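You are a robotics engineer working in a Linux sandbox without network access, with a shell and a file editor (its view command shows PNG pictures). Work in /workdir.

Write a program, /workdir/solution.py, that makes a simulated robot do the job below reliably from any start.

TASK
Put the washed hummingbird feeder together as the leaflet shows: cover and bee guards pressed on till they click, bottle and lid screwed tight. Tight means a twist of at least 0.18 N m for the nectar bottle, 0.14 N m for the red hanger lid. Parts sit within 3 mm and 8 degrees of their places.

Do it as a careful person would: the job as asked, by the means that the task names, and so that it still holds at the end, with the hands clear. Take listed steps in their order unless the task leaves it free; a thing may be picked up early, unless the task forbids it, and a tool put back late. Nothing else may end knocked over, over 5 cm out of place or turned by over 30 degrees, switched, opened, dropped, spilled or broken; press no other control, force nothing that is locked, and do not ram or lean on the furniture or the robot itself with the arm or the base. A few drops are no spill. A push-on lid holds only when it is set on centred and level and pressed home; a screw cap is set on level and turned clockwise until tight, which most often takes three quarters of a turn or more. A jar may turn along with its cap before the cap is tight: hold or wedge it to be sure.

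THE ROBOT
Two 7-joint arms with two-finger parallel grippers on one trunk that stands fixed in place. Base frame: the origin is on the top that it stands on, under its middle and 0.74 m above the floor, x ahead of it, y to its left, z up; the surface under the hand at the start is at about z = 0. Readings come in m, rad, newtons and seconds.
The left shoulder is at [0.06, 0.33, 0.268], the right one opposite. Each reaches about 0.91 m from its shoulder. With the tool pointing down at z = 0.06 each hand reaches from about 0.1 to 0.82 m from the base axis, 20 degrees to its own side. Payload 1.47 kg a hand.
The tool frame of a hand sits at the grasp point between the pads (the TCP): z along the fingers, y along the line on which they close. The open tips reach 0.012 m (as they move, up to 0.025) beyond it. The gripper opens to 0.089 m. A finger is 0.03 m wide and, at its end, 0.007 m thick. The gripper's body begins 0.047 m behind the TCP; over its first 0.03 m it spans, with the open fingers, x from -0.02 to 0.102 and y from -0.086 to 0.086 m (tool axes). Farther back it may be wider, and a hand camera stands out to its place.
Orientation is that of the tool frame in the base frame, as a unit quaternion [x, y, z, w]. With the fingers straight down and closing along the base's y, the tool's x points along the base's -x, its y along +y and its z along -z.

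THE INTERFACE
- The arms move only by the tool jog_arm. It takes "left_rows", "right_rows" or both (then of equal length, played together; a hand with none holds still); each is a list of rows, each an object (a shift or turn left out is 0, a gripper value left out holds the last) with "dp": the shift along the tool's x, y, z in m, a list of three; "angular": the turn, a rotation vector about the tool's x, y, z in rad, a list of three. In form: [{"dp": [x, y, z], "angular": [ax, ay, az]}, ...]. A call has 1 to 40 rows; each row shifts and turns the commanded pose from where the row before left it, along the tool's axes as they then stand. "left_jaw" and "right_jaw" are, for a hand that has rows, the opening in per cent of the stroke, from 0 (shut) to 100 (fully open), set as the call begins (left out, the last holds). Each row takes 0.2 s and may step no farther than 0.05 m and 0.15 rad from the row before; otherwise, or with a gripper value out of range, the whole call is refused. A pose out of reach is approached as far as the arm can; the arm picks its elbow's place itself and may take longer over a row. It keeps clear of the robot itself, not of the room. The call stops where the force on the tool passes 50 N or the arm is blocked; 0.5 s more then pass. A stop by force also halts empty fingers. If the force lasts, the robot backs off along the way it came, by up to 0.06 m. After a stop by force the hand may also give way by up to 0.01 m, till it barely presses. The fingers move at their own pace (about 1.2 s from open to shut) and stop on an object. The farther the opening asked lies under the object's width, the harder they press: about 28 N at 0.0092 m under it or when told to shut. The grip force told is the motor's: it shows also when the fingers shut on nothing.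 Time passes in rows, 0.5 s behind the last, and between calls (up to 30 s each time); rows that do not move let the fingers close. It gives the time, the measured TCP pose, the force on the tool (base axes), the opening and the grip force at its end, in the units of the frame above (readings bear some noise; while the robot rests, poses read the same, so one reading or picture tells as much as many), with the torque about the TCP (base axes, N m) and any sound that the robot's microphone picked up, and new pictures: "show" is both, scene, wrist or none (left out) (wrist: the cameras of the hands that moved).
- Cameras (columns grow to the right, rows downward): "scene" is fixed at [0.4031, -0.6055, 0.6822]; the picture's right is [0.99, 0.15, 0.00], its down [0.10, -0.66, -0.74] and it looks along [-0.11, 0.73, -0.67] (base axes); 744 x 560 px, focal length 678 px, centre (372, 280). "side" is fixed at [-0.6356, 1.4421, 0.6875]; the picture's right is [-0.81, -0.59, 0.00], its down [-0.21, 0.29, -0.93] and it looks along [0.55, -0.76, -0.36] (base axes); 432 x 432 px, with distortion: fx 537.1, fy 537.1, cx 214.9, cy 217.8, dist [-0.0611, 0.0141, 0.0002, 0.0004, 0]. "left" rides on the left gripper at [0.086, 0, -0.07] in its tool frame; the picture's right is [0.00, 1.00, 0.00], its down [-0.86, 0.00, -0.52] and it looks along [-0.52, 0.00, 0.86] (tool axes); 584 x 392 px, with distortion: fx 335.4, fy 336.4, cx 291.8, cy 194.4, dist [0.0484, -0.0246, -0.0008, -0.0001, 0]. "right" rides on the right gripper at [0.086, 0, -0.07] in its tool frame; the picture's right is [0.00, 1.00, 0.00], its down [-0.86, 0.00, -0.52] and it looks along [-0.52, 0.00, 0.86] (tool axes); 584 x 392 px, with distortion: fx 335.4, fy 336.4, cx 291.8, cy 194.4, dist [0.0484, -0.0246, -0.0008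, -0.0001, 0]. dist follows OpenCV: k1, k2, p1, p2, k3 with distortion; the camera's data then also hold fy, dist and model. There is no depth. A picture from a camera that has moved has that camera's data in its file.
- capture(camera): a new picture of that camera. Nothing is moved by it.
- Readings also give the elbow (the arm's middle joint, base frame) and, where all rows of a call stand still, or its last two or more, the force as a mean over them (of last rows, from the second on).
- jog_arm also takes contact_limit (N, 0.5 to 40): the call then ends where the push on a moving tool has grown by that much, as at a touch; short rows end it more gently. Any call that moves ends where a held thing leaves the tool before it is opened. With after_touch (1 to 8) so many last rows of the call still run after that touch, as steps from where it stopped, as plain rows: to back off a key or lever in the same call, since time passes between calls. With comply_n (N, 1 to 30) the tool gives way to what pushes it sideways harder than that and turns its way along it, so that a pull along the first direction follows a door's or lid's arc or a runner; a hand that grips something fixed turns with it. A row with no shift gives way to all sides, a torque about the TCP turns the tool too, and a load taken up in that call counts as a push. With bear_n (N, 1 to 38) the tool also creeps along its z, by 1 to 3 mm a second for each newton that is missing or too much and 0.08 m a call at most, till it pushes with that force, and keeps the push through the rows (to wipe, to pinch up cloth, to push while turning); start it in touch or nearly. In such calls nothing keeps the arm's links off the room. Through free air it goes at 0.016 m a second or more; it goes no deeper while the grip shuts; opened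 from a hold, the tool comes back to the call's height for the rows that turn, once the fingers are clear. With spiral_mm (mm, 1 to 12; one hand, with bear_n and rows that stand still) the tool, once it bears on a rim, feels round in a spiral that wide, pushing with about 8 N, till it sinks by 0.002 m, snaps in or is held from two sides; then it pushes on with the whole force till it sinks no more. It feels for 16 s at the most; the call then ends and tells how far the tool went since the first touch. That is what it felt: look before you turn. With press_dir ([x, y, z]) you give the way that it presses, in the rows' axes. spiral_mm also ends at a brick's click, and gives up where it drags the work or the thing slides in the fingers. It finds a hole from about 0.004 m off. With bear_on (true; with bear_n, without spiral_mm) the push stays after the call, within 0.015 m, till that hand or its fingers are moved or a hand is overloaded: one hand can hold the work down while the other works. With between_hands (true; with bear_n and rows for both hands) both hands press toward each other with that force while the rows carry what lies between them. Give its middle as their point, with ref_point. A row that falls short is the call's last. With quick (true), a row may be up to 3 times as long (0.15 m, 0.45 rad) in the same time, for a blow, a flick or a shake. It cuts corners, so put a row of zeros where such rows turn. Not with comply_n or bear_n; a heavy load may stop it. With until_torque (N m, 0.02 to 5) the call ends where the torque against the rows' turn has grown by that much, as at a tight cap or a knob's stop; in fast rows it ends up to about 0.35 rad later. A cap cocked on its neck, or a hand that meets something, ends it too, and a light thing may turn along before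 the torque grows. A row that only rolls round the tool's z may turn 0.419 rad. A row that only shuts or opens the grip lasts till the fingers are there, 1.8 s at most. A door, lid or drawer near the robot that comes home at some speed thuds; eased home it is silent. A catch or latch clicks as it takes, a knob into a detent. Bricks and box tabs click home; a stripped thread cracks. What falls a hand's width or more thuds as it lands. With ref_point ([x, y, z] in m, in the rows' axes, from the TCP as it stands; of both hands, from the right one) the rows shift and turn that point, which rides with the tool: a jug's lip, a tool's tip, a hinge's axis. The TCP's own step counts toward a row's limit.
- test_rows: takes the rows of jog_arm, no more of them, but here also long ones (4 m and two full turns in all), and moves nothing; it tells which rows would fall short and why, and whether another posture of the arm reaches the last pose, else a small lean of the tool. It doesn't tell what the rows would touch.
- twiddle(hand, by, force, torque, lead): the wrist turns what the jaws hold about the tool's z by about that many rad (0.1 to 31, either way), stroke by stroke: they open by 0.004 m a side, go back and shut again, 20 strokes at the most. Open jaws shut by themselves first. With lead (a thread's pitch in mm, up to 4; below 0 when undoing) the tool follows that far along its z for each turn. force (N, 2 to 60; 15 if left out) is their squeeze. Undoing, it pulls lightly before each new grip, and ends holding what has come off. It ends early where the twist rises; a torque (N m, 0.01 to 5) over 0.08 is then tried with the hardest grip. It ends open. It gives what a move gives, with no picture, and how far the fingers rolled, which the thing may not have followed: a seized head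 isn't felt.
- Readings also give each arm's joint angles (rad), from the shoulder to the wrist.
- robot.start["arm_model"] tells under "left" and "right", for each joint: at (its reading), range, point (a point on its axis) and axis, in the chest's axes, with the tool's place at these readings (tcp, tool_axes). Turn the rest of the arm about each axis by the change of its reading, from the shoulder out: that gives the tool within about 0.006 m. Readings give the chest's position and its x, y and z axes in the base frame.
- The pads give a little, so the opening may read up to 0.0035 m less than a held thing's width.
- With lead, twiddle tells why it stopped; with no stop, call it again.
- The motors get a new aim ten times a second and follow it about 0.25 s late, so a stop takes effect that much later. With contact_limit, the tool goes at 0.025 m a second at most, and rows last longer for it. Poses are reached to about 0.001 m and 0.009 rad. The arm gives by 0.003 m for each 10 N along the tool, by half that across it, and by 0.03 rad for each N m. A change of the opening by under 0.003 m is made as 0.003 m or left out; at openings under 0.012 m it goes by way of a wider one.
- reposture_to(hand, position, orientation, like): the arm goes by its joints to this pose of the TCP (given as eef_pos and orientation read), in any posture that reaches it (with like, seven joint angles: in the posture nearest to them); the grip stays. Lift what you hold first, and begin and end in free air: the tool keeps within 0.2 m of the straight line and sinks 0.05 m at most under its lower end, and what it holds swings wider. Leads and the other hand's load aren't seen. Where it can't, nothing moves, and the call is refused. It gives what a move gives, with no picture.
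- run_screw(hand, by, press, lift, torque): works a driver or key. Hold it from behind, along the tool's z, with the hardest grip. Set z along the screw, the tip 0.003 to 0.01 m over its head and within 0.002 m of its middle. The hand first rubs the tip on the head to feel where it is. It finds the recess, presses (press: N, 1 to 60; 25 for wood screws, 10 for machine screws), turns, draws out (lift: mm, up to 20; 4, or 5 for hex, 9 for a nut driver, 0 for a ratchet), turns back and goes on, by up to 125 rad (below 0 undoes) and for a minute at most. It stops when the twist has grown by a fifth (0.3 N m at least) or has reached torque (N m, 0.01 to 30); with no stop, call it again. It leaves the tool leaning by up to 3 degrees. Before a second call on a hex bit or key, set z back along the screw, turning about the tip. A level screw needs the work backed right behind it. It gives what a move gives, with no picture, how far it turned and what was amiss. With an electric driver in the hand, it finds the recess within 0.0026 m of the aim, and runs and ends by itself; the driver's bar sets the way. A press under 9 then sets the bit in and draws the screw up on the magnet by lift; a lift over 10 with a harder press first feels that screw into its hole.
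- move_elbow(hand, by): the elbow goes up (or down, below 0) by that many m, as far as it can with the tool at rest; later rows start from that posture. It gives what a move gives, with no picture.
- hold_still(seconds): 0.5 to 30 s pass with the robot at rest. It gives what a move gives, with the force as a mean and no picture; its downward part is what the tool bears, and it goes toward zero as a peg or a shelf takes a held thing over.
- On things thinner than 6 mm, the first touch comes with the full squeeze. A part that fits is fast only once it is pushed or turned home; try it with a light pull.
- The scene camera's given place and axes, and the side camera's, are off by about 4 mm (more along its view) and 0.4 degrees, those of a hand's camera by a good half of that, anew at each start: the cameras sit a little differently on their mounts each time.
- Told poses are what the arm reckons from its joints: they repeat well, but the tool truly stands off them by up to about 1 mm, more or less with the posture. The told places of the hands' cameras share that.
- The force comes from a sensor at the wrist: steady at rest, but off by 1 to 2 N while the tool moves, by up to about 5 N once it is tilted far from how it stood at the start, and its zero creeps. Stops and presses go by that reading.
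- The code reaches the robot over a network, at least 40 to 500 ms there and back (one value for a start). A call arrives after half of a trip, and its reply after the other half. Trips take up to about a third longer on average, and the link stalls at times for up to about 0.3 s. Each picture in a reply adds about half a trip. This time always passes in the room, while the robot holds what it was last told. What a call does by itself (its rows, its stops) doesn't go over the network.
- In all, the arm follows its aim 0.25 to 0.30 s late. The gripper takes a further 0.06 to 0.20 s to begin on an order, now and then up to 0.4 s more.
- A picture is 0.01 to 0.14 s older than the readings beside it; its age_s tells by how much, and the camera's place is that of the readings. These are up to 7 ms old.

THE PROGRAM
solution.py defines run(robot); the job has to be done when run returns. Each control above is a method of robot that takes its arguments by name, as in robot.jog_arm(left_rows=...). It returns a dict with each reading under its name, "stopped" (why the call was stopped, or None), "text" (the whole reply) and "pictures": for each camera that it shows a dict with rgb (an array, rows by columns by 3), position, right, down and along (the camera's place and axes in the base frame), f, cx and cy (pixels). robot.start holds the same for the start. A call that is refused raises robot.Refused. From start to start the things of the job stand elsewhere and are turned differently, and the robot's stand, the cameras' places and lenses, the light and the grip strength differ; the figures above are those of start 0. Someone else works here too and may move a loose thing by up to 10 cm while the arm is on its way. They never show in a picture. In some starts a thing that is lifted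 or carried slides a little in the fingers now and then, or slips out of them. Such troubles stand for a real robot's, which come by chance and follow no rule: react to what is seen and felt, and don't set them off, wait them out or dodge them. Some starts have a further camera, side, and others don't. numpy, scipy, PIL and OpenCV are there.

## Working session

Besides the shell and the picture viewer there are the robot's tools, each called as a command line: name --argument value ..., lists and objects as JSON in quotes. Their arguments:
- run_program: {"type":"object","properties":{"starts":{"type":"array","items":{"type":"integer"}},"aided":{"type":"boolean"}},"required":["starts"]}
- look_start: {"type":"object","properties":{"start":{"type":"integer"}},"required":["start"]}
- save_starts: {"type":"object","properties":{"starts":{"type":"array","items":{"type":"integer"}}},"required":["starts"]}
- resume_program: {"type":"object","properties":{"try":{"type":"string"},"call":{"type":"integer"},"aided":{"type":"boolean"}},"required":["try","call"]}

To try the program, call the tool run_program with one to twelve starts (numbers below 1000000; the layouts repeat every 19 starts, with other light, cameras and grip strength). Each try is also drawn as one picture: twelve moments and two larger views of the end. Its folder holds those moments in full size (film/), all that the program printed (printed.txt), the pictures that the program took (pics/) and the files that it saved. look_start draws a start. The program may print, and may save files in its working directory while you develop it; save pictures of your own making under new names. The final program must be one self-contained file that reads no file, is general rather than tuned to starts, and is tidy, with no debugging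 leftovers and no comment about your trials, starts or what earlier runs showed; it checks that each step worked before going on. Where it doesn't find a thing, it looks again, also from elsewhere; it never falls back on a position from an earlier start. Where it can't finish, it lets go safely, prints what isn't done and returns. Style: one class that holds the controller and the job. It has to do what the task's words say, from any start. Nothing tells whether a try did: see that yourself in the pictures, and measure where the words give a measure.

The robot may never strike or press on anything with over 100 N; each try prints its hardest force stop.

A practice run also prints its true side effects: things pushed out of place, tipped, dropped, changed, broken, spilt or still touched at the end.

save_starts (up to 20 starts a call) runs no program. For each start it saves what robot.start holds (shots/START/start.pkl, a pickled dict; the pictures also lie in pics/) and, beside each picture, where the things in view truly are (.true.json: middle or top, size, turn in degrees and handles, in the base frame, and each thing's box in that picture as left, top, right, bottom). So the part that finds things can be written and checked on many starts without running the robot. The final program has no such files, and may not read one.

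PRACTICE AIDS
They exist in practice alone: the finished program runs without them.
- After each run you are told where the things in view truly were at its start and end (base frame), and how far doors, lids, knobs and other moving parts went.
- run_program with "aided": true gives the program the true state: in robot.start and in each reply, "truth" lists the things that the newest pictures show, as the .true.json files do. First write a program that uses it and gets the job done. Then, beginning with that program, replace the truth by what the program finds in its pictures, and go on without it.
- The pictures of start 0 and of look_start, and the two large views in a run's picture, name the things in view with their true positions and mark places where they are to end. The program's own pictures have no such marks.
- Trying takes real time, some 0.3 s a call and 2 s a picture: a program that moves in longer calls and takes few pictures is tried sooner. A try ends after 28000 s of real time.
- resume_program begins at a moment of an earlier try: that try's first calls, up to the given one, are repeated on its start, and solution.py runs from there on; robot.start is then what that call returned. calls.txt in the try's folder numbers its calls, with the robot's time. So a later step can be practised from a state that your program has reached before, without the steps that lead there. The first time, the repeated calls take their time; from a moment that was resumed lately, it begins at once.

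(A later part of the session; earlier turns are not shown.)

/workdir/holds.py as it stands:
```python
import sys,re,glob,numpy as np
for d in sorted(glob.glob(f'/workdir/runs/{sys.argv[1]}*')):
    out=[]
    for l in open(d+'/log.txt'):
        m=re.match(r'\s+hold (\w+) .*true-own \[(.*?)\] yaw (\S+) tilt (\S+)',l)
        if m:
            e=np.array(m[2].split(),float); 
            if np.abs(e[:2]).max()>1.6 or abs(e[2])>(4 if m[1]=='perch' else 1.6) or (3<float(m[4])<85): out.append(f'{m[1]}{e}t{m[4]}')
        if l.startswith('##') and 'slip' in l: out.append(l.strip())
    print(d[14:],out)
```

run_program --starts '[0,2,5,6,9,10,12,15]' --aided true

```text
start 0: the program ran to its end; ended at 772 s after 360 calls; force stops 0; side effects: none; picture: runs/021_start0/film.png
truly, at the start (base frame, m): nectar basin middle [0.337, 0.223, 0.015], turned -179.0 degrees; green perch ring middle [0.305, 0.481, 0.006], turned 153.0 degrees; white feeder flower middle [0.612, 0.371, 0.006], turned -92.0 degrees; white feeder flower middle [0.546, 0.143, 0.006], turned 68.0 degrees; white feeder flower middle [0.411, 0.095, 0.006], turned -109.0 degrees; white feeder flower middle [0.485, 0.15, 0.006], turned -168.0 degrees; black seal ring middle [0.291, -0.121, 0.003], turned -90.0 degrees; red basin cover middle [0.173, -0.177, 0.016], turned 18.0 degrees; yellow bee guard middle [0.571, -0.023, 0.007], turned 49.0 degrees; yellow bee guard middle [0.476, 0.076, 0.007], turned 107.0 degrees; yellow bee guard middle [0.168, 0.212, 0.007], turned 10.0 degrees; yellow bee guard middle [0.286, 0.094, 0.007], turned -125.0 degrees; nectar bottle middle [0.358, 0.013, 0.028], turned 18.0 degrees; red hanger lid middle [0.498, 0.009, 0.018], turned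 -105.0 degrees; leaflet middle [0.712, 0.108, 0.133], turned -86.0 degrees
truly, at the end (base frame, m): nectar basin middle [0.358, 0.252, 0.015], turned 170.0 degrees; green perch ring middle [0.359, 0.252, 0.01], turned 140.0 degrees; white feeder flower middle [0.361, 0.211, 0.04], turned -86.0 degrees; white feeder flower middle [0.318, 0.249, 0.04], turned -32.0 degrees; white feeder flower middle [0.399, 0.254, 0.04], turned -68.0 degrees; white feeder flower middle [0.356, 0.292, 0.04], turned 94.0 degrees; black seal ring middle [0.359, 0.251, 0.037], turned -144.0 degrees; red basin cover middle [0.358, 0.252, 0.038], turned 49.0 degrees; yellow bee guard middle [0.361, 0.211, 0.053], turned -52.0 degrees; yellow bee guard middle [0.318, 0.249, 0.053], turned 6.0 degrees; yellow bee guard middle [0.356, 0.293, 0.053], turned 15.0 degrees; yellow bee guard middle [0.399, 0.255, 0.053], turned 132.0 degrees; nectar bottle middle [0.358, 0.252, 0.096], turned -39.0 degrees; red hanger lid middle [0.358, 0.252, 0.16], turned -112.0 degrees; leaflet middle [0.712, 0.108, 0.133], turned -86.0 degrees
The feeder is put together.

start 2: the program ran to its end; ended at 1761 s after 810 calls; force stops 0; side effects: hf bottle is still touched; picture: runs/021_start2/film.png
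truly, at the start (base frame, m): nectar basin middle [0.421, 0.306, 0.015], turned -14.0 degrees; green perch ring middle [0.195, 0.51, 0.006], turned 58.0 degrees; white feeder flower middle [0.371, 0.546, 0.006], turned 93.0 degrees; white feeder flower middle [0.426, 0.499, 0.006], turned 132.0 degrees; white feeder flower middle [0.449, 0.437, 0.006], turned -66.0 degrees; white feeder flower middle [0.209, 0.126, 0.006], turned -45.0 degrees; black seal ring middle [0.278, 0.026, 0.003], turned 8.0 degrees; red basin cover middle [0.394, 0.009, 0.016], turned 88.0 degrees; yellow bee guard middle [0.242, 0.204, 0.007], turned -93.0 degrees; yellow bee guard middle [0.422, 0.183, 0.007], turned -85.0 degrees; yellow bee guard middle [0.286, 0.151, 0.007], turned 90.0 degrees; yellow bee guard middle [0.506, 0.158, 0.007], turned -10.0 degrees; nectar bottle middle [0.294, -0.184, 0.028], turned 101.0 degrees; red hanger lid middle [0.184, -0.131, 0.018], turned -136.0 degrees; leaflet middle [0.698, 0.3, 0.133], turned -90.0 degrees
truly, at the end (base frame, m): nectar basin middle [0.43, 0.307, 0.015], turned -14.0 degrees; green perch ring middle [0.43, 0.307, 0.01], turned 54.0 degrees; white feeder flower middle [0.39, 0.3, 0.04], turned 9.0 degrees; white feeder flower middle [0.424, 0.347, 0.04], turned -153.0 degrees; white feeder flower middle [0.471, 0.314, 0.04], turned -27.0 degrees; white feeder flower middle [0.437, 0.267, 0.04], turned -117.0 degrees; black seal ring middle [0.43, 0.307, 0.037], turned 39.0 degrees; red basin cover middle [0.43, 0.307, 0.038], turned 54.0 degrees; yellow bee guard middle [0.437, 0.267, 0.053], turned -100.0 degrees; yellow bee guard middle [0.471, 0.314, 0.053], turned 0.0 degrees; yellow bee guard middle [0.39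, 0.301, 0.053], turned 175.0 degrees; yellow bee guard middle [0.424, 0.348, 0.053], turned 74.0 degrees; nectar bottle middle [0.228, 0.633, 0.275], turned 113.0 degrees; red hanger lid middle [0.184, -0.131, 0.018], turned -136.0 degrees; leaflet middle [0.698, 0.3, 0.133], turned -90.0 degrees
Setback in placing bottle 1 of 1: the bottle does not get lined up with its place
Setback in placing bottle 1 of 1: the bottle does not get lined up with its place
Setback in placing bottle 1 of 1: the bottle does not get lined up with its place
Setback in placing bottle 1 of 1: the bottle does not get lined up with its place
Setback in placing bottle 1 of 1: the bottle does not get lined up with its place
Not done: placing bottle 1 of 1, screwing the bottle tight, placing lid 1 of 1, screwing the lid tight

start 5: the program ran to its end; ended at 399 s after 192 calls; force stops 0; side effects: none; picture: runs/021_start5/film.png
truly, at the start (base frame, m): nectar basin middle [0.344, 0.062, 0.015], turned 15.0 degrees; green perch ring middle [0.291, 0.26, 0.006], turned -78.0 degrees; white feeder flower middle [0.435, 0.485, 0.006], turned 21.0 degrees; white feeder flower middle [0.476, -0.05, 0.006], turned 33.0 degrees; white feeder flower middle [0.565, 0.153, 0.006], turned 150.0 degrees; white feeder flower middle [0.562, -0.126, 0.006], turned 32.0 degrees; black seal ring middle [0.235, -0.192, 0.003], turned 6.0 degrees; red basin cover middle [0.376, -0.101, 0.016], turned -89.0 degrees; yellow bee guard middle [0.377, -0.235, 0.007], turned -51.0 degrees; yellow bee guard middle [0.492, 0.207, 0.007], turned 87.0 degrees; yellow bee guard middle [0.273, -0.332, 0.007], turned -17.0 degrees; yellow bee guard middle [0.465, -0.001, 0.007], turned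 -160.0 degrees; nectar bottle middle [0.064, -0.145, 0.028], turned 75.0 degrees; red hanger lid middle [0.443, -0.229, 0.018], turned -32.0 degrees; leaflet middle [0.712, 0.108, 0.133], turned -92.0 degrees
truly, at the end (base frame, m): nectar basin middle [0.346, 0.06, 0.015], turned 15.0 degrees; green perch ring middle [0.347, 0.059, 0.01], turned -75.0 degrees; white feeder flower middle [0.31, 0.081, 0.04], turned 78.0 degrees; white feeder flower middle [0.382, 0.04, 0.04], turned 114.0 degrees; white feeder flower middle [0.473, 0.109, 0.006], turned 165.0 degrees; white feeder flower middle [0.366, 0.096, 0.04], turned -48.0 degrees; black seal ring middle [0.235, -0.192, 0.003], turned 6.0 degrees; red basin cover middle [0.346, 0.06, 0.038], turned -75.0 degrees; yellow bee guard middle [0.377, -0.235, 0.007], turned -51.0 degrees; yellow bee guard middle [0.492, 0.207, 0.007], turned 87.0 degrees; yellow bee guard middle [0.273, -0.332, 0.007], turned -17.0 degrees; yellow bee guard middle [0.465, -0.001, 0.007], turned -160.0 degrees; nectar bottle middle [0.064, -0.145, 0.028], turned 75.0 degrees; red hanger lid middle [0.443, -0.229, 0.018], turned -32.0 degrees; leaflet middle [0.712, 0.108, 0.133], turned -92.0 degrees
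Setback in placing flower 2 of 4: the flower slipped out of the left hand
Setback in placing flower 4 of 4: the fingers did not get hold of the flower
Setback in placing flower 4 of 4: the fingers did not get hold of the flower
Setback in placing flower 4 of 4: the fingers did not get hold of the flower
Setback in placing flower 4 of 4: the fingers did not get hold of the flower
Setback in placing flower 4 of 4: the fingers did not get hold of the flower
Not done: placing flower 4 of 4, placing guard 1 of 4, placing guard 2 of 4, placing guard 3 of 4, placing guard 4 of 4, placing seal 1 of 1, placing bottle 1 of 1, screwing the bottle tight, placing lid 1 of 1, screwing the lid tight

start 6: the program ran to its end; ended at 1351 s after 669 calls; force stops 0; side effects: hf bottle is still touched; picture: runs/021_start6/film.png
truly, at the start (base frame, m): nectar basin middle [0.451, -0.034, 0.015], turned -156.0 degrees; green perch ring middle [0.187, -0.122, 0.006], turned -85.0 degrees; white feeder flower middle [0.207, 0.168, 0.006], turned 86.0 degrees; white feeder flower middle [0.321, 0.092, 0.006], turned 152.0 degrees; white feeder flower middle [0.231, 0.04, 0.006], turned -23.0 degrees; white feeder flower middle [0.434, 0.22, 0.006], turned -106.0 degrees; black seal ring middle [0.812, -0.108, 0.003], turned -50.0 degrees; red basin cover middle [0.705, 0.154, 0.016], turned 125.0 degrees; yellow bee guard middle [0.486, 0.161, 0.007], turned -124.0 degrees; yellow bee guard middle [0.436, 0.123, 0.007], turned 158.0 degrees; yellow bee guard middle [0.862, -0.001, 0.007], turned 171.0 degrees; yellow bee guard middle [0.732, 0.026, 0.007], turned 129.0 degrees; nectar bottle middle [0.621, -0.066, 0.028], turned -10.0 degrees; red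 hanger lid middle [0.611, -0.245, 0.018], turned 167.0 degrees; leaflet middle [0.505, 0.374, 0.133], turned 0.0 degrees
truly, at the end (base frame, m): nectar basin middle [0.459, -0.043, 0.015], turned -156.0 degrees; green perch ring middle [0.459, -0.044, 0.01], turned -84.0 degrees; white feeder flower middle [0.433, -0.075, 0.04], turned 14.0 degrees; white feeder flower middle [0.491, -0.07, 0.04], turned -148.0 degrees; white feeder flower middle [0.485, -0.012, 0.04], turned 50.0 degrees; white feeder flower middle [0.427, -0.018, 0.04], turned 176.0 degrees; black seal ring middle [0.458, -0.044, 0.037], turned -40.0 degrees; red basin cover middle [0.459, -0.043, 0.038], turned 95.0 degrees; yellow bee guard middle [0.485, -0.012, 0.053], turned 152.0 degrees; yellow bee guard middle [0.491, -0.07, 0.053], turned 118.0 degrees; yellow bee guard middle [0.433, -0.075, 0.053], turned -106.0 degrees; yellow bee guard middle [0.427, -0.017, 0.053], turned 149.0 degrees; nectar bottle middle [0.225, -0.634, 0.271], turned -76.0 degrees; red hanger lid middle [0.611, -0.245, 0.018], turned 167.0 degrees
Setback in placing bottle 1 of 1: the bottle does not get lined up with its place
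Setback in placing bottle 1 of 1: the bottle does not get lined up with its place
Setback in placing bottle 1 of 1: the bottle does not get lined up with its place
Setback in placing bottle 1 of 1: the bottle does not get lined up with its place
Setback in placing bottle 1 of 1: the bottle does not get lined up with its place
Not done: placing bottle 1 of 1, screwing the bottle tight, placing lid 1 of 1, screwing the lid tight

start 9: the program ran to its end; ended at 1974 s after 1037 calls; force stops 0; side effects: none; picture: runs/021_start9/film.png
truly, at the start (base frame, m): nectar basin middle [0.476, 0.024, 0.015], turned 8.0 degrees; green perch ring middle [0.26, -0.086, 0.006], turned -70.0 degrees; white feeder flower middle [0.333, 0.08, 0.006], turned -174.0 degrees; white feeder flower middle [0.18, 0.059, 0.006], turned -81.0 degrees; white feeder flower middle [0.269, 0.08, 0.006], turned -59.0 degrees; white feeder flower middle [0.263, 0.139, 0.006], turned 164.0 degrees; black seal ring middle [0.648, -0.084, 0.003], turned -9.0 degrees; red basin cover middle [0.508, -0.148, 0.016], turned -83.0 degrees; yellow bee guard middle [0.462, 0.161, 0.007], turned -77.0 degrees; yellow bee guard middle [0.233, 0.192, 0.007], turned -30.0 degrees; yellow bee guard middle [0.709, 0.217, 0.007], turned -179.0 degrees; yellow bee guard middle [0.823, 0.105, 0.007], turned 164.0 degrees; nectar bottle middle [0.661, -0.217, 0.028], turned -133.0 degrees; red hanger lid middle [0.651, 0.057, 0.018], turned 49.0 degrees; leaflet middle [0.474, 0.35, 0.133], turned 0.0 degrees
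truly, at the end (base frame, m): nectar basin middle [0.48, 0.027, 0.015], turned 5.0 degrees; green perch ring middle [0.48, 0.028, 0.01], turned -67.0 degrees; white feeder flower middle [0.48, 0.03, 0.042], turned 144.0 degrees; white feeder flower middle [0.445, 0.047, 0.04], turned 7.0 degrees; white feeder flower middle [0.516, 0.007, 0.04], turned -30.0 degrees; white feeder flower middle [0.5, 0.062, 0.04], turned -120.0 degrees; black seal ring middle [0.648, -0.084, 0.003], turned -9.0 degrees; red basin cover middle [0.48, 0.027, 0.038], turned -75.0 degrees; yellow bee guard middle [0.462, 0.161, 0.007], turned -77.0 degrees; yellow bee guard middle [0.233, 0.192, 0.007], turned -30.0 degrees; yellow bee guard middle [0.709, 0.217, 0.007], turned -179.0 degrees; yellow bee guard middle [0.823, 0.105, 0.007], turned 164.0 degrees; nectar bottle middle [0.661, -0.217, 0.028], turned -133.0 degrees; red hanger lid middle [0.651, 0.057, 0.018], turned 49.0 degrees; leaflet middle [0.474, 0.35, 0.133], turned 0.0 degrees
Setback in placing perch 1 of 1: the perch does not go into its place
Setback in placing flower 1 of 4: the flower slipped out of the right hand
Setback in placing flower 4 of 4: no flower is to be seen
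Setback in placing flower 4 of 4: no flower is to be seen
Setback in placing flower 4 of 4: no flower is to be seen
Setback in placing flower 4 of 4: no flower is to be seen
Setback in placing flower 4 of 4: no flower is to be seen
Not done: placing flower 4 of 4, placing guard 1 of 4, placing guard 2 of 4, placing guard 3 of 4, placing guard 4 of 4, placing seal 1 of 1, placing bottle 1 of 1, screwing the bottle tight, placing lid 1 of 1, screwing the lid tight

start 10: the program ran to its end; ended at 576 s after 285 calls; force stops 0; side effects: none; picture: runs/021_start10/film.png
truly, at the start (base frame, m): nectar basin middle [0.351, 0.26, 0.015], turned -92.0 degrees; green perch ring middle [0.272, 0.451, 0.006], turned -166.0 degrees; white feeder flower middle [0.427, 0.614, 0.006], turned -41.0 degrees; white feeder flower middle [0.552, 0.498, 0.006], turned 70.0 degrees; white feeder flower middle [0.514, 0.048, 0.006], turned 27.0 degrees; white feeder flower middle [0.491, 0.606, 0.006], turned 170.0 degrees; black seal ring middle [0.453, 0.225, 0.003], turned 8.0 degrees; red basin cover middle [0.195, 0.116, 0.016], turned 81.0 degrees; yellow bee guard middle [0.477, 0.323, 0.007], turned 104.0 degrees; yellow bee guard middle [0.556, 0.205, 0.007], turned -136.0 degrees; yellow bee guard middle [0.346, 0.078, 0.007], turned -76.0 degrees; yellow bee guard middle [0.299, -0.122, 0.007], turned 71.0 degrees; nectar bottle middle [0.494, -0.066, 0.028], turned 122.0 degrees; red hanger lid middle [0.382, 0.141, 0.018], turned 110.0 degrees; leaflet middle [0.718, 0.233, 0.133], turned -86.0 degrees
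truly, at the end (base frame, m): nectar basin middle [0.286, -0.016, 0.015], turned -85.0 degrees; green perch ring middle [0.286, -0.016, 0.01], turned -157.0 degrees; white feeder flower middle [0.248, -0.001, 0.04], turned -93.0 degrees; white feeder flower middle [0.324, -0.031, 0.04], turned -166.0 degrees; white feeder flower middle [0.301, 0.022, 0.04], turned -6.0 degrees; white feeder flower middle [0.271, -0.054, 0.04], turned 104.0 degrees; black seal ring middle [0.453, 0.225, 0.003], turned 8.0 degrees; red basin cover middle [0.286, -0.016, 0.038], turned 113.0 degrees; yellow bee guard middle [0.271, -0.054, 0.053], turned 98.0 degrees; yellow bee guard middle [0.239, 0.036, 0.007], turned -153.0 degrees; yellow bee guard middle [0.248, -0.001, 0.053], turned 174.0 degrees; yellow bee guard middle [0.301, 0.022, 0.053], turned -146.0 degrees; nectar bottle middle [0.494, -0.066, 0.028], turned 122.0 degrees; red hanger lid middle [0.382, 0.141, 0.018], turned 110.0 degrees
Setback in placing flower 2 of 4: the flower slipped out of the left hand
Setback in placing flower 4 of 4: the flower does not show where it was
Setback in placing flower 4 of 4: the flower does not go into its place
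Setback in placing guard 3 of 4: the guard slipped out of the left hand
Setback in placing guard 4 of 4: the guard is out of reach
Setback in placing guard 4 of 4: the guard is out of reach
Setback in placing guard 4 of 4: the guard is out of reach
Setback in placing guard 4 of 4: the guard is out of reach
Setback in placing guard 4 of 4: the guard is out of reach
Not done: placing guard 4 of 4, placing seal 1 of 1, placing bottle 1 of 1, screwing the bottle tight, placing lid 1 of 1, screwing the lid tight

start 12: the program ran to its end; ended at 781 s after 344 calls; force stops 0; side effects: none; picture: runs/021_start12/film.png
truly, at the start (base frame, m): nectar basin middle [0.387, 0.323, 0.015], turned -172.0 degrees; green perch ring middle [0.14, 0.492, 0.006], turned 78.0 degrees; white feeder flower middle [0.439, 0.517, 0.006], turned 22.0 degrees; white feeder flower middle [0.394, 0.575, 0.006], turned 121.0 degrees; white feeder flower middle [0.46, 0.462, 0.006], turned -167.0 degrees; white feeder flower middle [0.338, 0.208, 0.006], turned -151.0 degrees; black seal ring middle [0.082, -0.046, 0.003], turned 142.0 degrees; red basin cover middle [0.272, 0.074, 0.016], turned -105.0 degrees; yellow bee guard middle [0.29, 0.305, 0.007], turned 122.0 degrees; yellow bee guard middle [0.204, 0.235, 0.007], turned 59.0 degrees; yellow bee guard middle [0.487, 0.287, 0.007], turned -120.0 degrees; yellow bee guard middle [0.45, 0.05, 0.007], turned 177.0 degrees; nectar bottle middle [0.463, -0.065, 0.028], turned -135.0 degrees; red hanger lid middle [0.218, -0.173, 0.018], turned -148.0 degrees; leaflet middle [0.653, 0.289, 0.133], turned -97.0 degrees
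truly, at the end (base frame, m): nectar basin middle [0.405, 0.359, 0.015], turned -172.0 degrees; green perch ring middle [0.404, 0.36, 0.01], turned 76.0 degrees; white feeder flower middle [0.37, 0.339, 0.04], turned 102.0 degrees; white feeder flower middle [0.426, 0.324, 0.04], turned 48.0 degrees; white feeder flower middle [0.44, 0.38, 0.04], turned 138.0 degrees; white feeder flower middle [0.385, 0.395, 0.04], turned 120.0 degrees; black seal ring middle [0.405, 0.359, 0.037], turned 179.0 degrees; red basin cover middle [0.405, 0.359, 0.038], turned -105.0 degrees; yellow bee guard middle [0.384, 0.395, 0.053], turned -148.0 degrees; yellow bee guard middle [0.37, 0.339, 0.053], turned 89.0 degrees; yellow bee guard middle [0.44, 0.38, 0.053], turned -45.0 degrees; yellow bee guard middle [0.426, 0.324, 0.053], turned -94.0 degrees; nectar bottle middle [0.463, -0.065, 0.028], turned -135.0 degrees; red hanger lid middle [0.218, -0.173, 0.018], turned -148.0 degrees; leaflet middle [0.653, 0.289, 0.133], turned -97.0 degrees
Setback in placing perch 1 of 1: the perch has moved
Setback in placing seal 1 of 1: there is no room to grip the seal
Setback in placing bottle 1 of 1: the bottle is no longer where it was
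Setback in placing bottle 1 of 1: the bottle is no longer where it was
Setback in placing bottle 1 of 1: the bottle is no longer where it was
Setback in placing bottle 1 of 1: the bottle is no longer where it was
Setback in placing bottle 1 of 1: the bottle is no longer where it was
Not done: placing bottle 1 of 1, screwing the bottle tight, placing lid 1 of 1, screwing the lid tight

start 15: the program ran to its end; ended at 462 s after 212 calls; force stops 0; side effects: none; picture: runs/021_start15/film.png
truly, at the start (base frame, m): nectar basin middle [0.55, -0.01, 0.015], turned 180.0 degrees; green perch ring middle [0.82, 0.063, 0.006], turned 75.0 degrees; white feeder flower middle [0.667, -0.019, 0.006], turned 127.0 degrees; white feeder flower middle [0.665, 0.041, 0.006], turned 48.0 degrees; white feeder flower middle [0.82, -0.164, 0.006], turned -107.0 degrees; white feeder flower middle [0.438, 0.02, 0.006], turned 51.0 degrees; black seal ring middle [0.136, -0.071, 0.003], turned -11.0 degrees; red basin cover middle [0.355, 0.228, 0.016], turned -142.0 degrees; yellow bee guard middle [0.657, 0.105, 0.007], turned 35.0 degrees; yellow bee guard middle [0.454, 0.068, 0.007], turned 128.0 degrees; yellow bee guard middle [0.356, 0.035, 0.007], turned -127.0 degrees; yellow bee guard middle [0.446, -0.047, 0.007], turned -80.0 degrees; nectar bottle middle [0.473, -0.154, 0.028], turned 28.0 degrees; red hanger lid middle [0.279, 0.068, 0.018], turned -170.0 degrees; leaflet middle [0.654, -0.366, 0.133], turned 175.0 degrees
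truly, at the end (base frame, m): nectar basin middle [0.556, -0.01, 0.015], turned 178.0 degrees; green perch ring middle [0.555, -0.011, 0.01], turned 105.0 degrees; white feeder flower middle [0.666, -0.054, 0.006], turned -127.0 degrees; white feeder flower middle [0.591, -0.031, 0.04], turned 6.0 degrees; white feeder flower middle [0.521, 0.01, 0.04], turned -139.0 degrees; white feeder flower middle [0.577, 0.025, 0.04], turned 131.0 degrees; black seal ring middle [0.136, -0.071, 0.003], turned -11.0 degrees; red basin cover middle [0.556, -0.01, 0.038], turned -165.0 degrees; yellow bee guard middle [0.657, 0.105, 0.007], turned 35.0 degrees; yellow bee guard middle [0.454, 0.068, 0.007], turned 128.0 degrees; yellow bee guard middle [0.356, 0.035, 0.007], turned -127.0 degrees; yellow bee guard middle [0.446, -0.047, 0.007], turned -80.0 degrees; nectar bottle middle [0.473, -0.154, 0.028], turned 28.0 degrees; red hanger lid middle [0.279, 0.068, 0.018], turned -170.0 degrees; leaflet middle [0.654, -0.366, 0.133], turned 175.0 degrees
Setback in placing flower 1 of 4: the flower slipped out of the left hand
Setback in placing flower 4 of 4: the fingers did not get hold of the flower
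Setback in placing flower 4 of 4: the fingers did not get hold of the flower
Setback in placing flower 4 of 4: the fingers did not get hold of the flower
Setback in placing flower 4 of 4: the fingers did not get hold of the flower
Setback in placing flower 4 of 4: the fingers did not get hold of the flower
Not done: placing flower 4 of 4, placing guard 1 of 4, placing guard 2 of 4, placing guard 3 of 4, placing guard 4 of 4, placing seal 1 of 1, placing bottle 1 of 1, screwing the bottle tight, placing lid 1 of 1, screwing the lid tight
```

```bash
cd /workdir; python3 holds.py 021; grep -h -E "REFUSED|CLOSE" runs/021*/log.txt | cut -c1-150 | head
```

```text
021_start0 ['flower[0.3 2.3 0.4]t0', 'bottle[-7.7  1.8  0.3]t90', 'bottle[ 0.4 -0.5  8. ]t0']
021_start10 ['## Setback in placing flower 2 of 4: the flower slipped out of the left hand', 'flower[-0.3  0.8  7.1]t1', 'flower[-1.  -0.7 -4. ]t18', 'flower[-0.8 -0.2 -4.1]t18', 'flower[-1.6  0.3  0.1]t8', '## Setback in placing guard 3 of 4: the guard slipped out of the left hand']
021_start12 []
021_start15 ['perch[ 0.  -0.1 -4.3]t2', '## Setback in placing flower 1 of 4: the flower slipped out of the left hand']
021_start2 []
021_start5 ['## Setback in placing flower 2 of 4: the flower slipped out of the left hand']
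021_start6 ['bottle[ 0.5  1.4 -6.4]t4', 'bottle[  0.7   5.3 -13.4]t12', 'bottle[  0.9   5.1 -12.9]t12', 'bottle[  0.8   7.2 -14.8]t15', 'bottle[  0.7   7.1 -15.2]t15', 'bottle[  0.5 -15.5  -7.7]t71', 'bottle[ 0.1  0.5 -5.3]t2', 'bottle[ 0.3  1.  -5.4]t2', 'bottle[ 0.6  0.2 -6. ]t3', 'bottle[ 0.9  0.4 -5.5]t3', 'bottle[ 0.1  0.  -6.2]t3', 'bottle[  0.6  -0.7 -10.2]t3', 'bottle[  0.5 -10.2  -0.1]t82', 'bottle[ 0.5  0.6 -5.6]t2', 'bottle[-0.   0.2 -5.6]t2', 'bottle[ 0.1  1.2 -5.6]t2', 'bottle[ 0.6  2.7 -6.8]t5', 'bottle[ 0.8  2.2 -6.8]t5', 'bottle[-0.1 -9.6 -4.3]t79', 'bottle[ 0.8  3.1 -3.4]t3', 'bottle[ 0.3  3.4 -5.4]t5', 'bottle[ 0.2  4.7 -7.1]t7', 'bottle[ 0.4 -7.5 -4.5]t78', 'bottle[-0.   2.9 -6.7]t5', 'bottle[ 0.2  3.1 -6.2]t5', 'bottle[ 0.6  2.1 -6.6]t5', 'bottle[ 0.6  2.4 -6.8]t5', 'bottle[-0.   2.1 -6.3]t5']
021_start9 ['## Setback in placing flower 1 of 4: the flower slipped out of the right hand', 'flower[-0.2 -0.2  4.5]t0']
```

```bash
cd /workdir && ls && cat build.sh && wc -l src/* && cat src/00_head* src/10_arm*
```

```text
base.py
build.sh
cal3.pkl
cal8.pkl
calib1.py
cam.py
crop.py
dev.py
devlib.py
e1.py
e2.py
e3.py
e4.py
ed.py
ev.sh
feeder.py
fing.py
geo.py
holds.py
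kin.py
kin.sh
lay.py
lg.sh
meas.py
meas2.py
mont.py
off.py
pics
runs
shots
solution.py
src
start0
t_det.py
t_kin.py
t_leaf.py
t_plan.py
t_sig.py
truth.py
x1.py
x2.py
x3.py
x4.py
x5.py
x6.py
x7.py
xb.py
xr.py
#!/bin/sh
# build.sh            -> final solution.py ; build.sh tail.py -> dev version
cd /workdir; cat src/[0-8]*.py > feeder.py; cat feeder.py dev.py > devlib.py
if [ -n "$1" ]; then cat devlib.py "$@" > solution.py; else cat feeder.py src/9*.py > solution.py; fi
python3 -c "import ast;ast.parse(open('/workdir/solution.py').read())"
  233 src/00_head.py
   97 src/10_arm.py
   84 src/15_room.py
  187 src/20_move.py
  211 src/30_see.py
  258 src/40_find.py
  198 src/50_hold.py
  273 src/60_steps.py
    2 src/90_run.py
 1543 total
"""Puts the hummingbird feeder together as its leaflet shows.

Lengths are in metres, angles in radians. A pose is a pair (position, rotation
matrix). The origin of a part is the middle of its underside; that of the
bottle is the middle of its neck's mouth, with z along its axis.
"""
from collections import Counter
from functools import lru_cache, partial
from itertools import count, islice, permutations, product
from types import SimpleNamespace

import cv2
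import numpy as np
from scipy.ndimage import map_coordinates, maximum_filter
from scipy.spatial import Delaunay
from scipy.spatial.distance import cdist
from scipy.spatial.transform import Rotation

HANDS = ("left", "right")
UP = np.array([0.0, 0.0, 1.0])
STROKE = 0.0889
DEGREE = np.pi / 180


def other_hand(hand):
    return HANDS[hand == "left"]


def turn(vector):
    """The rotation matrix of a rotation vector."""
    return Rotation.from_rotvec(np.array(vector, float)).as_matrix()


def turn_between(first, second):
    """The rotation vector, in base axes, that takes one rotation to another."""
    return Rotation.from_matrix(second @ first.T).as_rotvec()


def heading(yaw, tilt=0.0):
    """A tool with its camera toward yaw, pointing down or tilted toward yaw."""
    return turn(yaw * UP) @ np.diag([1.0, -1.0, -1.0]) @ turn([0, tilt, 0])


def level(angle):
    """The level unit vector at this azimuth."""
    return np.array([np.cos(angle), np.sin(angle), 0.0])


def azimuth(vector):
    return np.arctan2(vector[1], vector[0])


def wrapped(angle, period=2 * np.pi):
    return (angle + period / 2) % period - period / 2


def apart(first, second):
    """The distance of two points as seen from above."""
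    return float(np.hypot(first[0] - second[0], first[1] - second[1]))


def placed(pose, points):
    return np.asarray(points) @ pose[1].T + pose[0]


def chained(first, second):
    return placed(first, second[0]), first[1] @ second[1]


def inverse(pose):
    return -pose[1].T @ pose[0], pose[1].T


def raised(pose, by):
    return pose[0] + by * UP, pose[1]


def rings(*profile, about=(0, 0), points=48):
    """Points on level circles, each given as (radius, height) in millimetres."""
    angles = np.linspace(0, 2 * np.pi, points, endpoint=False)
    return 1e-3 * np.vstack([
        np.c_[about[0] + radius * np.cos(angles), about[1] + radius * np.sin(angles),
              np.full(points, height)]
        for radius, height in profile])


def grid(xs, ys, zs):
    return np.array(list(product(xs, ys, zs)), float)


def on_sheet(spots):
    """Spots of the leaflet's sheet, in millimetres, as points of the leaflet."""
    return 1e-3 * np.array(spots) @ np.array([(1, 0, 0), SHEET]) - [0, LEAFLET[1], 0]


def lying(middle, yaw):
    """The pose of the bottle on its side, with its neck toward yaw."""
    return np.r_[middle[:2], 0.028] + 0.065 * level(yaw), turn(np.cross(level(yaw), UP) * np.pi / 2)


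def middle(pose, kind):
    return placed(pose, [0, 0, 0.065 if kind == "bottle" else 0.005])


@lru_cache(maxsize=None)
def bulk_points(kind):
    """Points on the edges of the cylinders that enclose a part."""
    return np.vstack([rings((1e3 * radius, 1e3 * low), (1e3 * radius, 1e3 * high), points=24)
                      for radius, low, high in BULK[kind]])


def tip_depth(gap):
    """How far the finger tips reach beyond the TCP; the fingers swing on links."""
    return np.sqrt(0.055 ** 2 - (gap / 2 - 0.009) ** 2) - 0.0297


# The hand camera's nominal place in the tool frame.
MOUNT = (np.array([0.086, 0.0, -0.0704]), turn([0, -0.5434, 0]) @ turn(np.pi / 2 * UP))

# The edges of an open finger as its camera sees them, from the middle of the
# pad's lower edge: first end, second end, number of samples.
FINGER_EDGES = (
    ((0.015, 0.0025, -0.00115), (0.015, 0.0065, -0.00115), 6),
    ((0.015, 0.00797, -0.002), (0.015, 0.00797, -0.015), 10),
    ((0.012, 0.00095, 0.0), (-0.009, 0.00095, 0.0), 12),
    ((-0.015, 0.0006, -0.006), (-0.015, 0.0006, -0.028), 10))

# What each kind of part looks like: convex solids and openings that make up its
# outline, and the mix of red, green and blue in which it outshines its ground.
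RED, GREEN, YELLOW = (1, -1, 0), (-1, 1, 0), (0.3, 0.7, -1)
WHITE, BLACK, CLEAR = (0, 0.3, 0.7), (-1, 0, 0), (-0.7, 0, 1.1)
LOOKS = {
    "basin": dict(colour=CLEAR, solids=[rings((62, 0), (62, 3.5)), rings((56, 3.5), (56, 30))],
                  rims=[(rings((56, 30)), 1), (rings((53, 30)), -1)]),
    "rim": dict(colour=CLEAR, rims=[(rings((56, 30)), 1), (rings((53, 30)), -1)]),
    "perch": dict(colour=GREEN, solids=[rings((60.5, 0), (60.5, 13.7))],
                  holes=[rings((57, 0)), rings((57, 13.7))],
                  rims=[(rings((85.2, 2.5)), 1), (rings((79.6, 2.5)), -1)]),
    "cover": dict(colour=RED, solids=[rings((60.3, 0), (60.3, 11.7), (59, 13))]),
    "flower": dict(colour=WHITE, solids=[
        rings((9.3, 8.7), (9.3, 11), about=7.9 * level(k * 72 * DEGREE), points=24) for k in range(5)]),
    "guard": dict(colour=YELLOW, solids=[rings((7.6, 0), (7.5, 9.5), (6.6, 11.5), (4, 14.3), points=24)]),
    "seal": dict(colour=BLACK, solids=[rings((15.5, 0), (15.5, 6))],
                 holes=[rings((10, 0)), rings((10, 6))]),
    "bottle": dict(colour=CLEAR, solids=[
        rings((15.5, 0), (15.5, 19)), rings((15.5, 19), (28, 35), (28, 102)), rings((25, 102), (25, 112))]),
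    "lid": dict(colour=RED, solids=[rings((29.1, 0), (29.1, 12), (28, 15), (8, 20))]),
}

# The perch's band and rail, cut into convex pieces.
PERCH_PIECES = [rings(*product(radii, heights), points=24).reshape(4, 24, 3)[:, [k - 1, k]].reshape(-1, 3)
                for radii, heights in (((57, 61), (0, 14)), ((79.5, 86), (-1, 5))) for k in range(24)]

# How each kind stands out on a map of the table: the radii between which it shows its
# colour and between which the table does, its height there, and the least excess.
# Larger kinds come first.
BLOBS = dict(
    cover=((0.022, 0.055), (0.068, 0.082), 0.013, 0.6), lid=((0, 0.025), (0.038, 0.052), 0.015, 0.7),
    perch=((0.056, 0.062), (0.03, 0.05), 0.008, 0.22), basin=((0, 0.055), (0.068, 0.085), 0.015, 0.14),
    bottle=((0, 0.026), (0.06, 0.075), 0.028, 0.25), flower=((0.005, 0.014), (0.022, 0.032), 0.01, 0.45),
    guard=((0, 0.006), (0.014, 0.022), 0.008, 0.35), seal=((0.01, 0.015), (0.02, 0.027), 0.004, 0.6))

# How many there are of each kind, and the cylinders that enclose one: radius,
# lower end, upper end.
COUNT = dict(basin=1, perch=1, cover=1, flower=4, guard=4, seal=1, bottle=1, lid=1)
BULK = dict(basin=[(0.062, 0, 0.004), (0.056, 0, 0.030)], perch=[(0.086, 0, 0.005), (0.061, 0, 0.014)],
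            cover=[(0.0605, 0, 0.013), (0.045, 0, 0.031)], flower=[(0.017, 0, 0.011)],
            guard=[(0.0076, 0, 0.0145)], seal=[(0.0155, 0, 0.006)],
            bottle=[(0.028, 0.022, 0.112), (0.0155, 0, 0.022)], lid=[(0.0295, 0, 0.02), (0.012, 0, 0.037)])

# How each kind is gripped: the height of the finger tips over its underside, the
# opening on the way to it, the opening asked for, the opening that then results,
# and how far over the grip the hand stays on its way there and back.
GRIPS = {kind: SimpleNamespace(tips=tips, open=wide, shut=shut, width=width, over=over)
         for kind, (tips, wide, shut, width, over) in dict(
             basin=(0.015, 0.022, 0, 0.0053, 0.09), perch=(0.007, 0.02, 0, 0.0053, 0.1),
             cover=(0.015, 0.052, 0, 0.04, 0.07), flower=(0.006, 0.046, 0.026, 0.0304, 0.06),
             guard=(0.003, 0.03, 0, 0.015, 0.06), seal=(0.0015, 0.045, 0, 0.0155, 0.06),
             bottle=(0, 0.08, 0, 0.056, 0.08), lid=(0.002, 0.08, 0, 0.0586, 0.07)).items()}

# How each kind is fitted. Its heights on the feeder: from where the feeder is looked
# at, where it may first touch, where the hand stops with it (give or take the play),
# and where it is when home. Then the opening that lets it go.
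SEATS = {kind: SimpleNamespace(over=over, entry=entry, stop=stop, play=play, home=home, open=wide)
         for kind, (over, entry, stop, play, home, wide) in dict(
             perch=(0.065, 0.03, 0.0205, 0.0045, 0.0035, 0.014), cover=(0.09, 0.03, 0.023, 0.003, 0.022, 0.052),
             flower=(0.088, 0.053, 0.034, 0.003, 0.034, 0.039), guard=(0.088, 0.053, 0.0466, 0.002, 0.0454, 0.024),
             seal=(0.086, 0.0505, 0.048, 0.003, 0.035, 0.036), bottle=(0.072, 0.0505, 0.0464, 0.002, 0.04, 0.08),
             lid=(0.187, 0.152, 0.1474, 0.002, 0.141, 0.08)).items()}

# The pushes, in rising order, under which a part is to click home.
PRESSES = dict(cover=(30, 38), guard=(18, 24, 30))

# How a part is screwed: the TCP's height as it is gripped, the push that holds the
# feeder to the table at the end, and the twists that are then reached.
SCREWS = dict(bottle=SimpleNamespace(height=0.14, push=30, twists=(0.3, 0.35)),
              lid=SimpleNamespace(height=0.1708, push=16, twists=(0.2, 0.26)))

# Balls (x, y, z, radius) that enclose a finger, from the middle of its pad's lower
# edge, the rest of the hand, from the TCP, and the pole between the arms.
FINGER = np.vstack([
    np.c_[grid((-0.0115, -0.004, 0.004, 0.0115), (0.0035,), (-0.003, -0.009, -0.015)), [0.0045] * 12],
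    np.c_[grid((-0.008, 0.008), (0.007,), (-0.026, -0.038)), [0.01] * 4],
    [(0, 0.016, -0.055, 0.018), (0, 0.02, -0.072, 0.022)]])
HAND = np.vstack([
    np.c_[grid((0,), (-0.02, 0.02), (-0.073,)), [0.028] * 2],
    np.c_[grid((0,), (-0.022, 0.022), (-0.1, -0.13)), [0.042] * 4],
    [(0, 0, -0.165, 0.05), (0, 0, -0.205, 0.052), (-0.053, 0, -0.11, 0.032),
     (0.088, 0, -0.076, 0.026), (0.064, 0, -0.098, 0.018)]])
POLE = np.vstack([
    [(0, 0, 0.02, 0.055), (0, 0, 0.07, 0.055), (0.04, 0, 0.09, 0.035), (-0.06, 0, 0.1, 0.045)],
    np.linspace((0, 0, 0.12, 0.03), (-0.16, 0, 0.8, 0.03), 18)])

# The middles of the tops of the cover's four ports.
PORTS = rings((41, 31), points=4)

# The leaflet: half its width and depth, its height, and the way its sheet rises
# from its foot; then red and blank spots on the sheet (across, up; millimetres).
LEAFLET = np.array([0.21, 0.0965, 0.265])
SHEET = np.array([0, np.cos(62 * DEGREE), np.sin(62 * DEGREE)])
RED_SPOTS = ((50, 233), (150, 218), (-150, 130), (-75, 115), (-25, 113), (50, 120), (150, 120),
             (150, 157), (-101, 84), (-101, 35), (101, 48))
BLANK_SPOTS = ((-175, 30), (-175, 75), (-35, 30), (-35, 75), (30, 30), (175, 30), (175, 75),
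               (10, 150), (100, 150), (175, 285))

# The part of the table that the hands can reach, as a map.
MAP_CORNER, MAP_SIZE = np.array([-0.15, -1.0]), np.array([1.2, 2.0])


class Setback(Exception):
    """A step did not work; it may be tried again."""


class FeederJob:
    """The controller of both arms and the assembly that they do."""

    def __init__(self, robot):
        self.robot = robot
        self.readings = dict(robot.start)
        self.chains = {hand: self.read_chain(hand) for hand in HANDS}
        self.stand = np.vstack([POLE] + [self.column_balls(hand) for hand in HANDS])
        self.mounts = {hand: MOUNT for hand in HANDS}
        self.held = {hand: None for hand in HANDS}
        self.calibrations = {hand: [] for hand in HANDS}
        self.aims = {}
        self.parts = []
        self.tabletop = [pose[0] for hand in HANDS for pose in (self.tool(hand), [self.shoulder(hand)])]
        self.numbers = count()
        self.missed = {}
        self.leaflet = self.wall = None
        self.sounds = ""
        self.doubts = []

    # ---------------------------------------------------------------- readings

    def call(self, control, **arguments):
        """Run one control of the robot, and keep what it reads and hears."""
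        reply = getattr(self.robot, control)(**arguments)
        self.readings.update(reply)
        self.sounds += " ".join(line for line in reply["text"].lower().splitlines()
                                if line.startswith(("sound", "heard")))
        for hand, part in self.held.items():
            if part and self.gap(hand) < GRIPS[part.kind].width - min(0.0035, 0.6 * GRIPS[part.kind].width):
                self.forget(part)
                raise Setback(f"the {part.kind} slipped out of the {hand} hand")
        return reply

    def tool(self, hand):
        return (np.array(self.readings[hand + "_eef_pos"], float),
                Rotation.from_quat(self.readings[hand + "_orientation"]).as_matrix())

    def joints(self, hand):
        return np.array(self.readings[hand + "_joint angles"], float)

    def gap(self, hand):
        return float(np.clip(self.readings[hand + "_finger_gap"], 0, STROKE))

    def force(self, hand):
        return np.array(self.readings[hand + "_contact_force"], float)

    # -------------------------------------------------------------- kinematics

    def read_chain(self, hand):
        model = self.readings["arm_model"][hand]
        chest = np.array(self.readings["chest position"]), np.array(self.readings["chest axes"]).T
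        axes = np.array(model["axis"]) @ chest[1].T
        axes /= np.linalg.norm(axes, axis=1, keepdims=True)
        rotation = Rotation.from_matrix(chest[1] @ np.array(model["tool_axes"]).T).as_matrix()
        return SimpleNamespace(
            angles=np.array(model["at"]), limits=np.array(model["range"]), axes=axes,
            points=placed(chest, model["point"]), crosses=[np.cross(np.eye(3), axis) for axis in axes],
            tool=(placed(chest, model["tcp"]), rotation))

    def shoulder(self, hand):
        return self.chains[hand].points[0]

    def forward(self, hand, joints):
        """The tool's pose, and a point and the axis of each joint, at these angles."""
        chain = self.chains[hand]
        shift, rotation, points, axes = np.zeros(3), np.eye(3), [], []
        for point, axis, cross, angle in zip(chain.points, chain.axes, chain.crosses, joints - chain.angles):
            points.append(rotation @ point + shift)
            axes.append(rotation @ axis)
            rotation = rotation @ (np.eye(3) + np.sin(angle) * cross + (1 - np.cos(angle)) * cross @ cross)
            shift = points[-1] - rotation @ point
        return chained((shift, rotation), chain.tool), np.array(points), np.array(axes)

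    def solve(self, hand, pose, swivel=0.0, near=None):
        """Joint angles for a pose, elbow up and well inside their ranges, or None."""
        chain = self.chains[hand]
        if near is None:
            out = azimuth(pose[0] - 0.2 * pose[1][:, 2] - self.shoulder(hand))
            joints = np.array([out * np.sign(chain.axes[0, 2]) - 0.8 * swivel, 0, swivel, 1.8, 0, 1.2, 0])
            (_, rotation), _, axes = self.forward(hand, joints)
            joints[6] = azimuth(rotation.T @ pose[1][:, 0]) * np.sign(axes[6] @ rotation[:, 2])
        else:
            joints = np.array(near)
        free = [0, 1, 3, 4, 5, 6]
        for _ in range(40):
            (position, rotation), points, axes = self.forward(hand, joints)
            error = np.r_[pose[0] - position, 0.3 * turn_between(rotation, pose[1])]
            if np.linalg.norm(error) < 3e-4:
                joints[6] = wrapped(joints[6])
                room = np.minimum(joints - chain.limits[:, 0], chain.limits[:, 1] - joints)
                return joints if room.min() > 0.12 and joints[3] > 0.5 else None
            slopes = np.r_[np.cross(axes, position - points).T, 0.3 * axes.T][:, free]
            step = np.linalg.solve(slopes.T @ slopes + 1e-4 * np.eye(6), slopes.T @ error)
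            joints[free] += step / max(1, np.abs(step).max() / 0.4)
        return None
```

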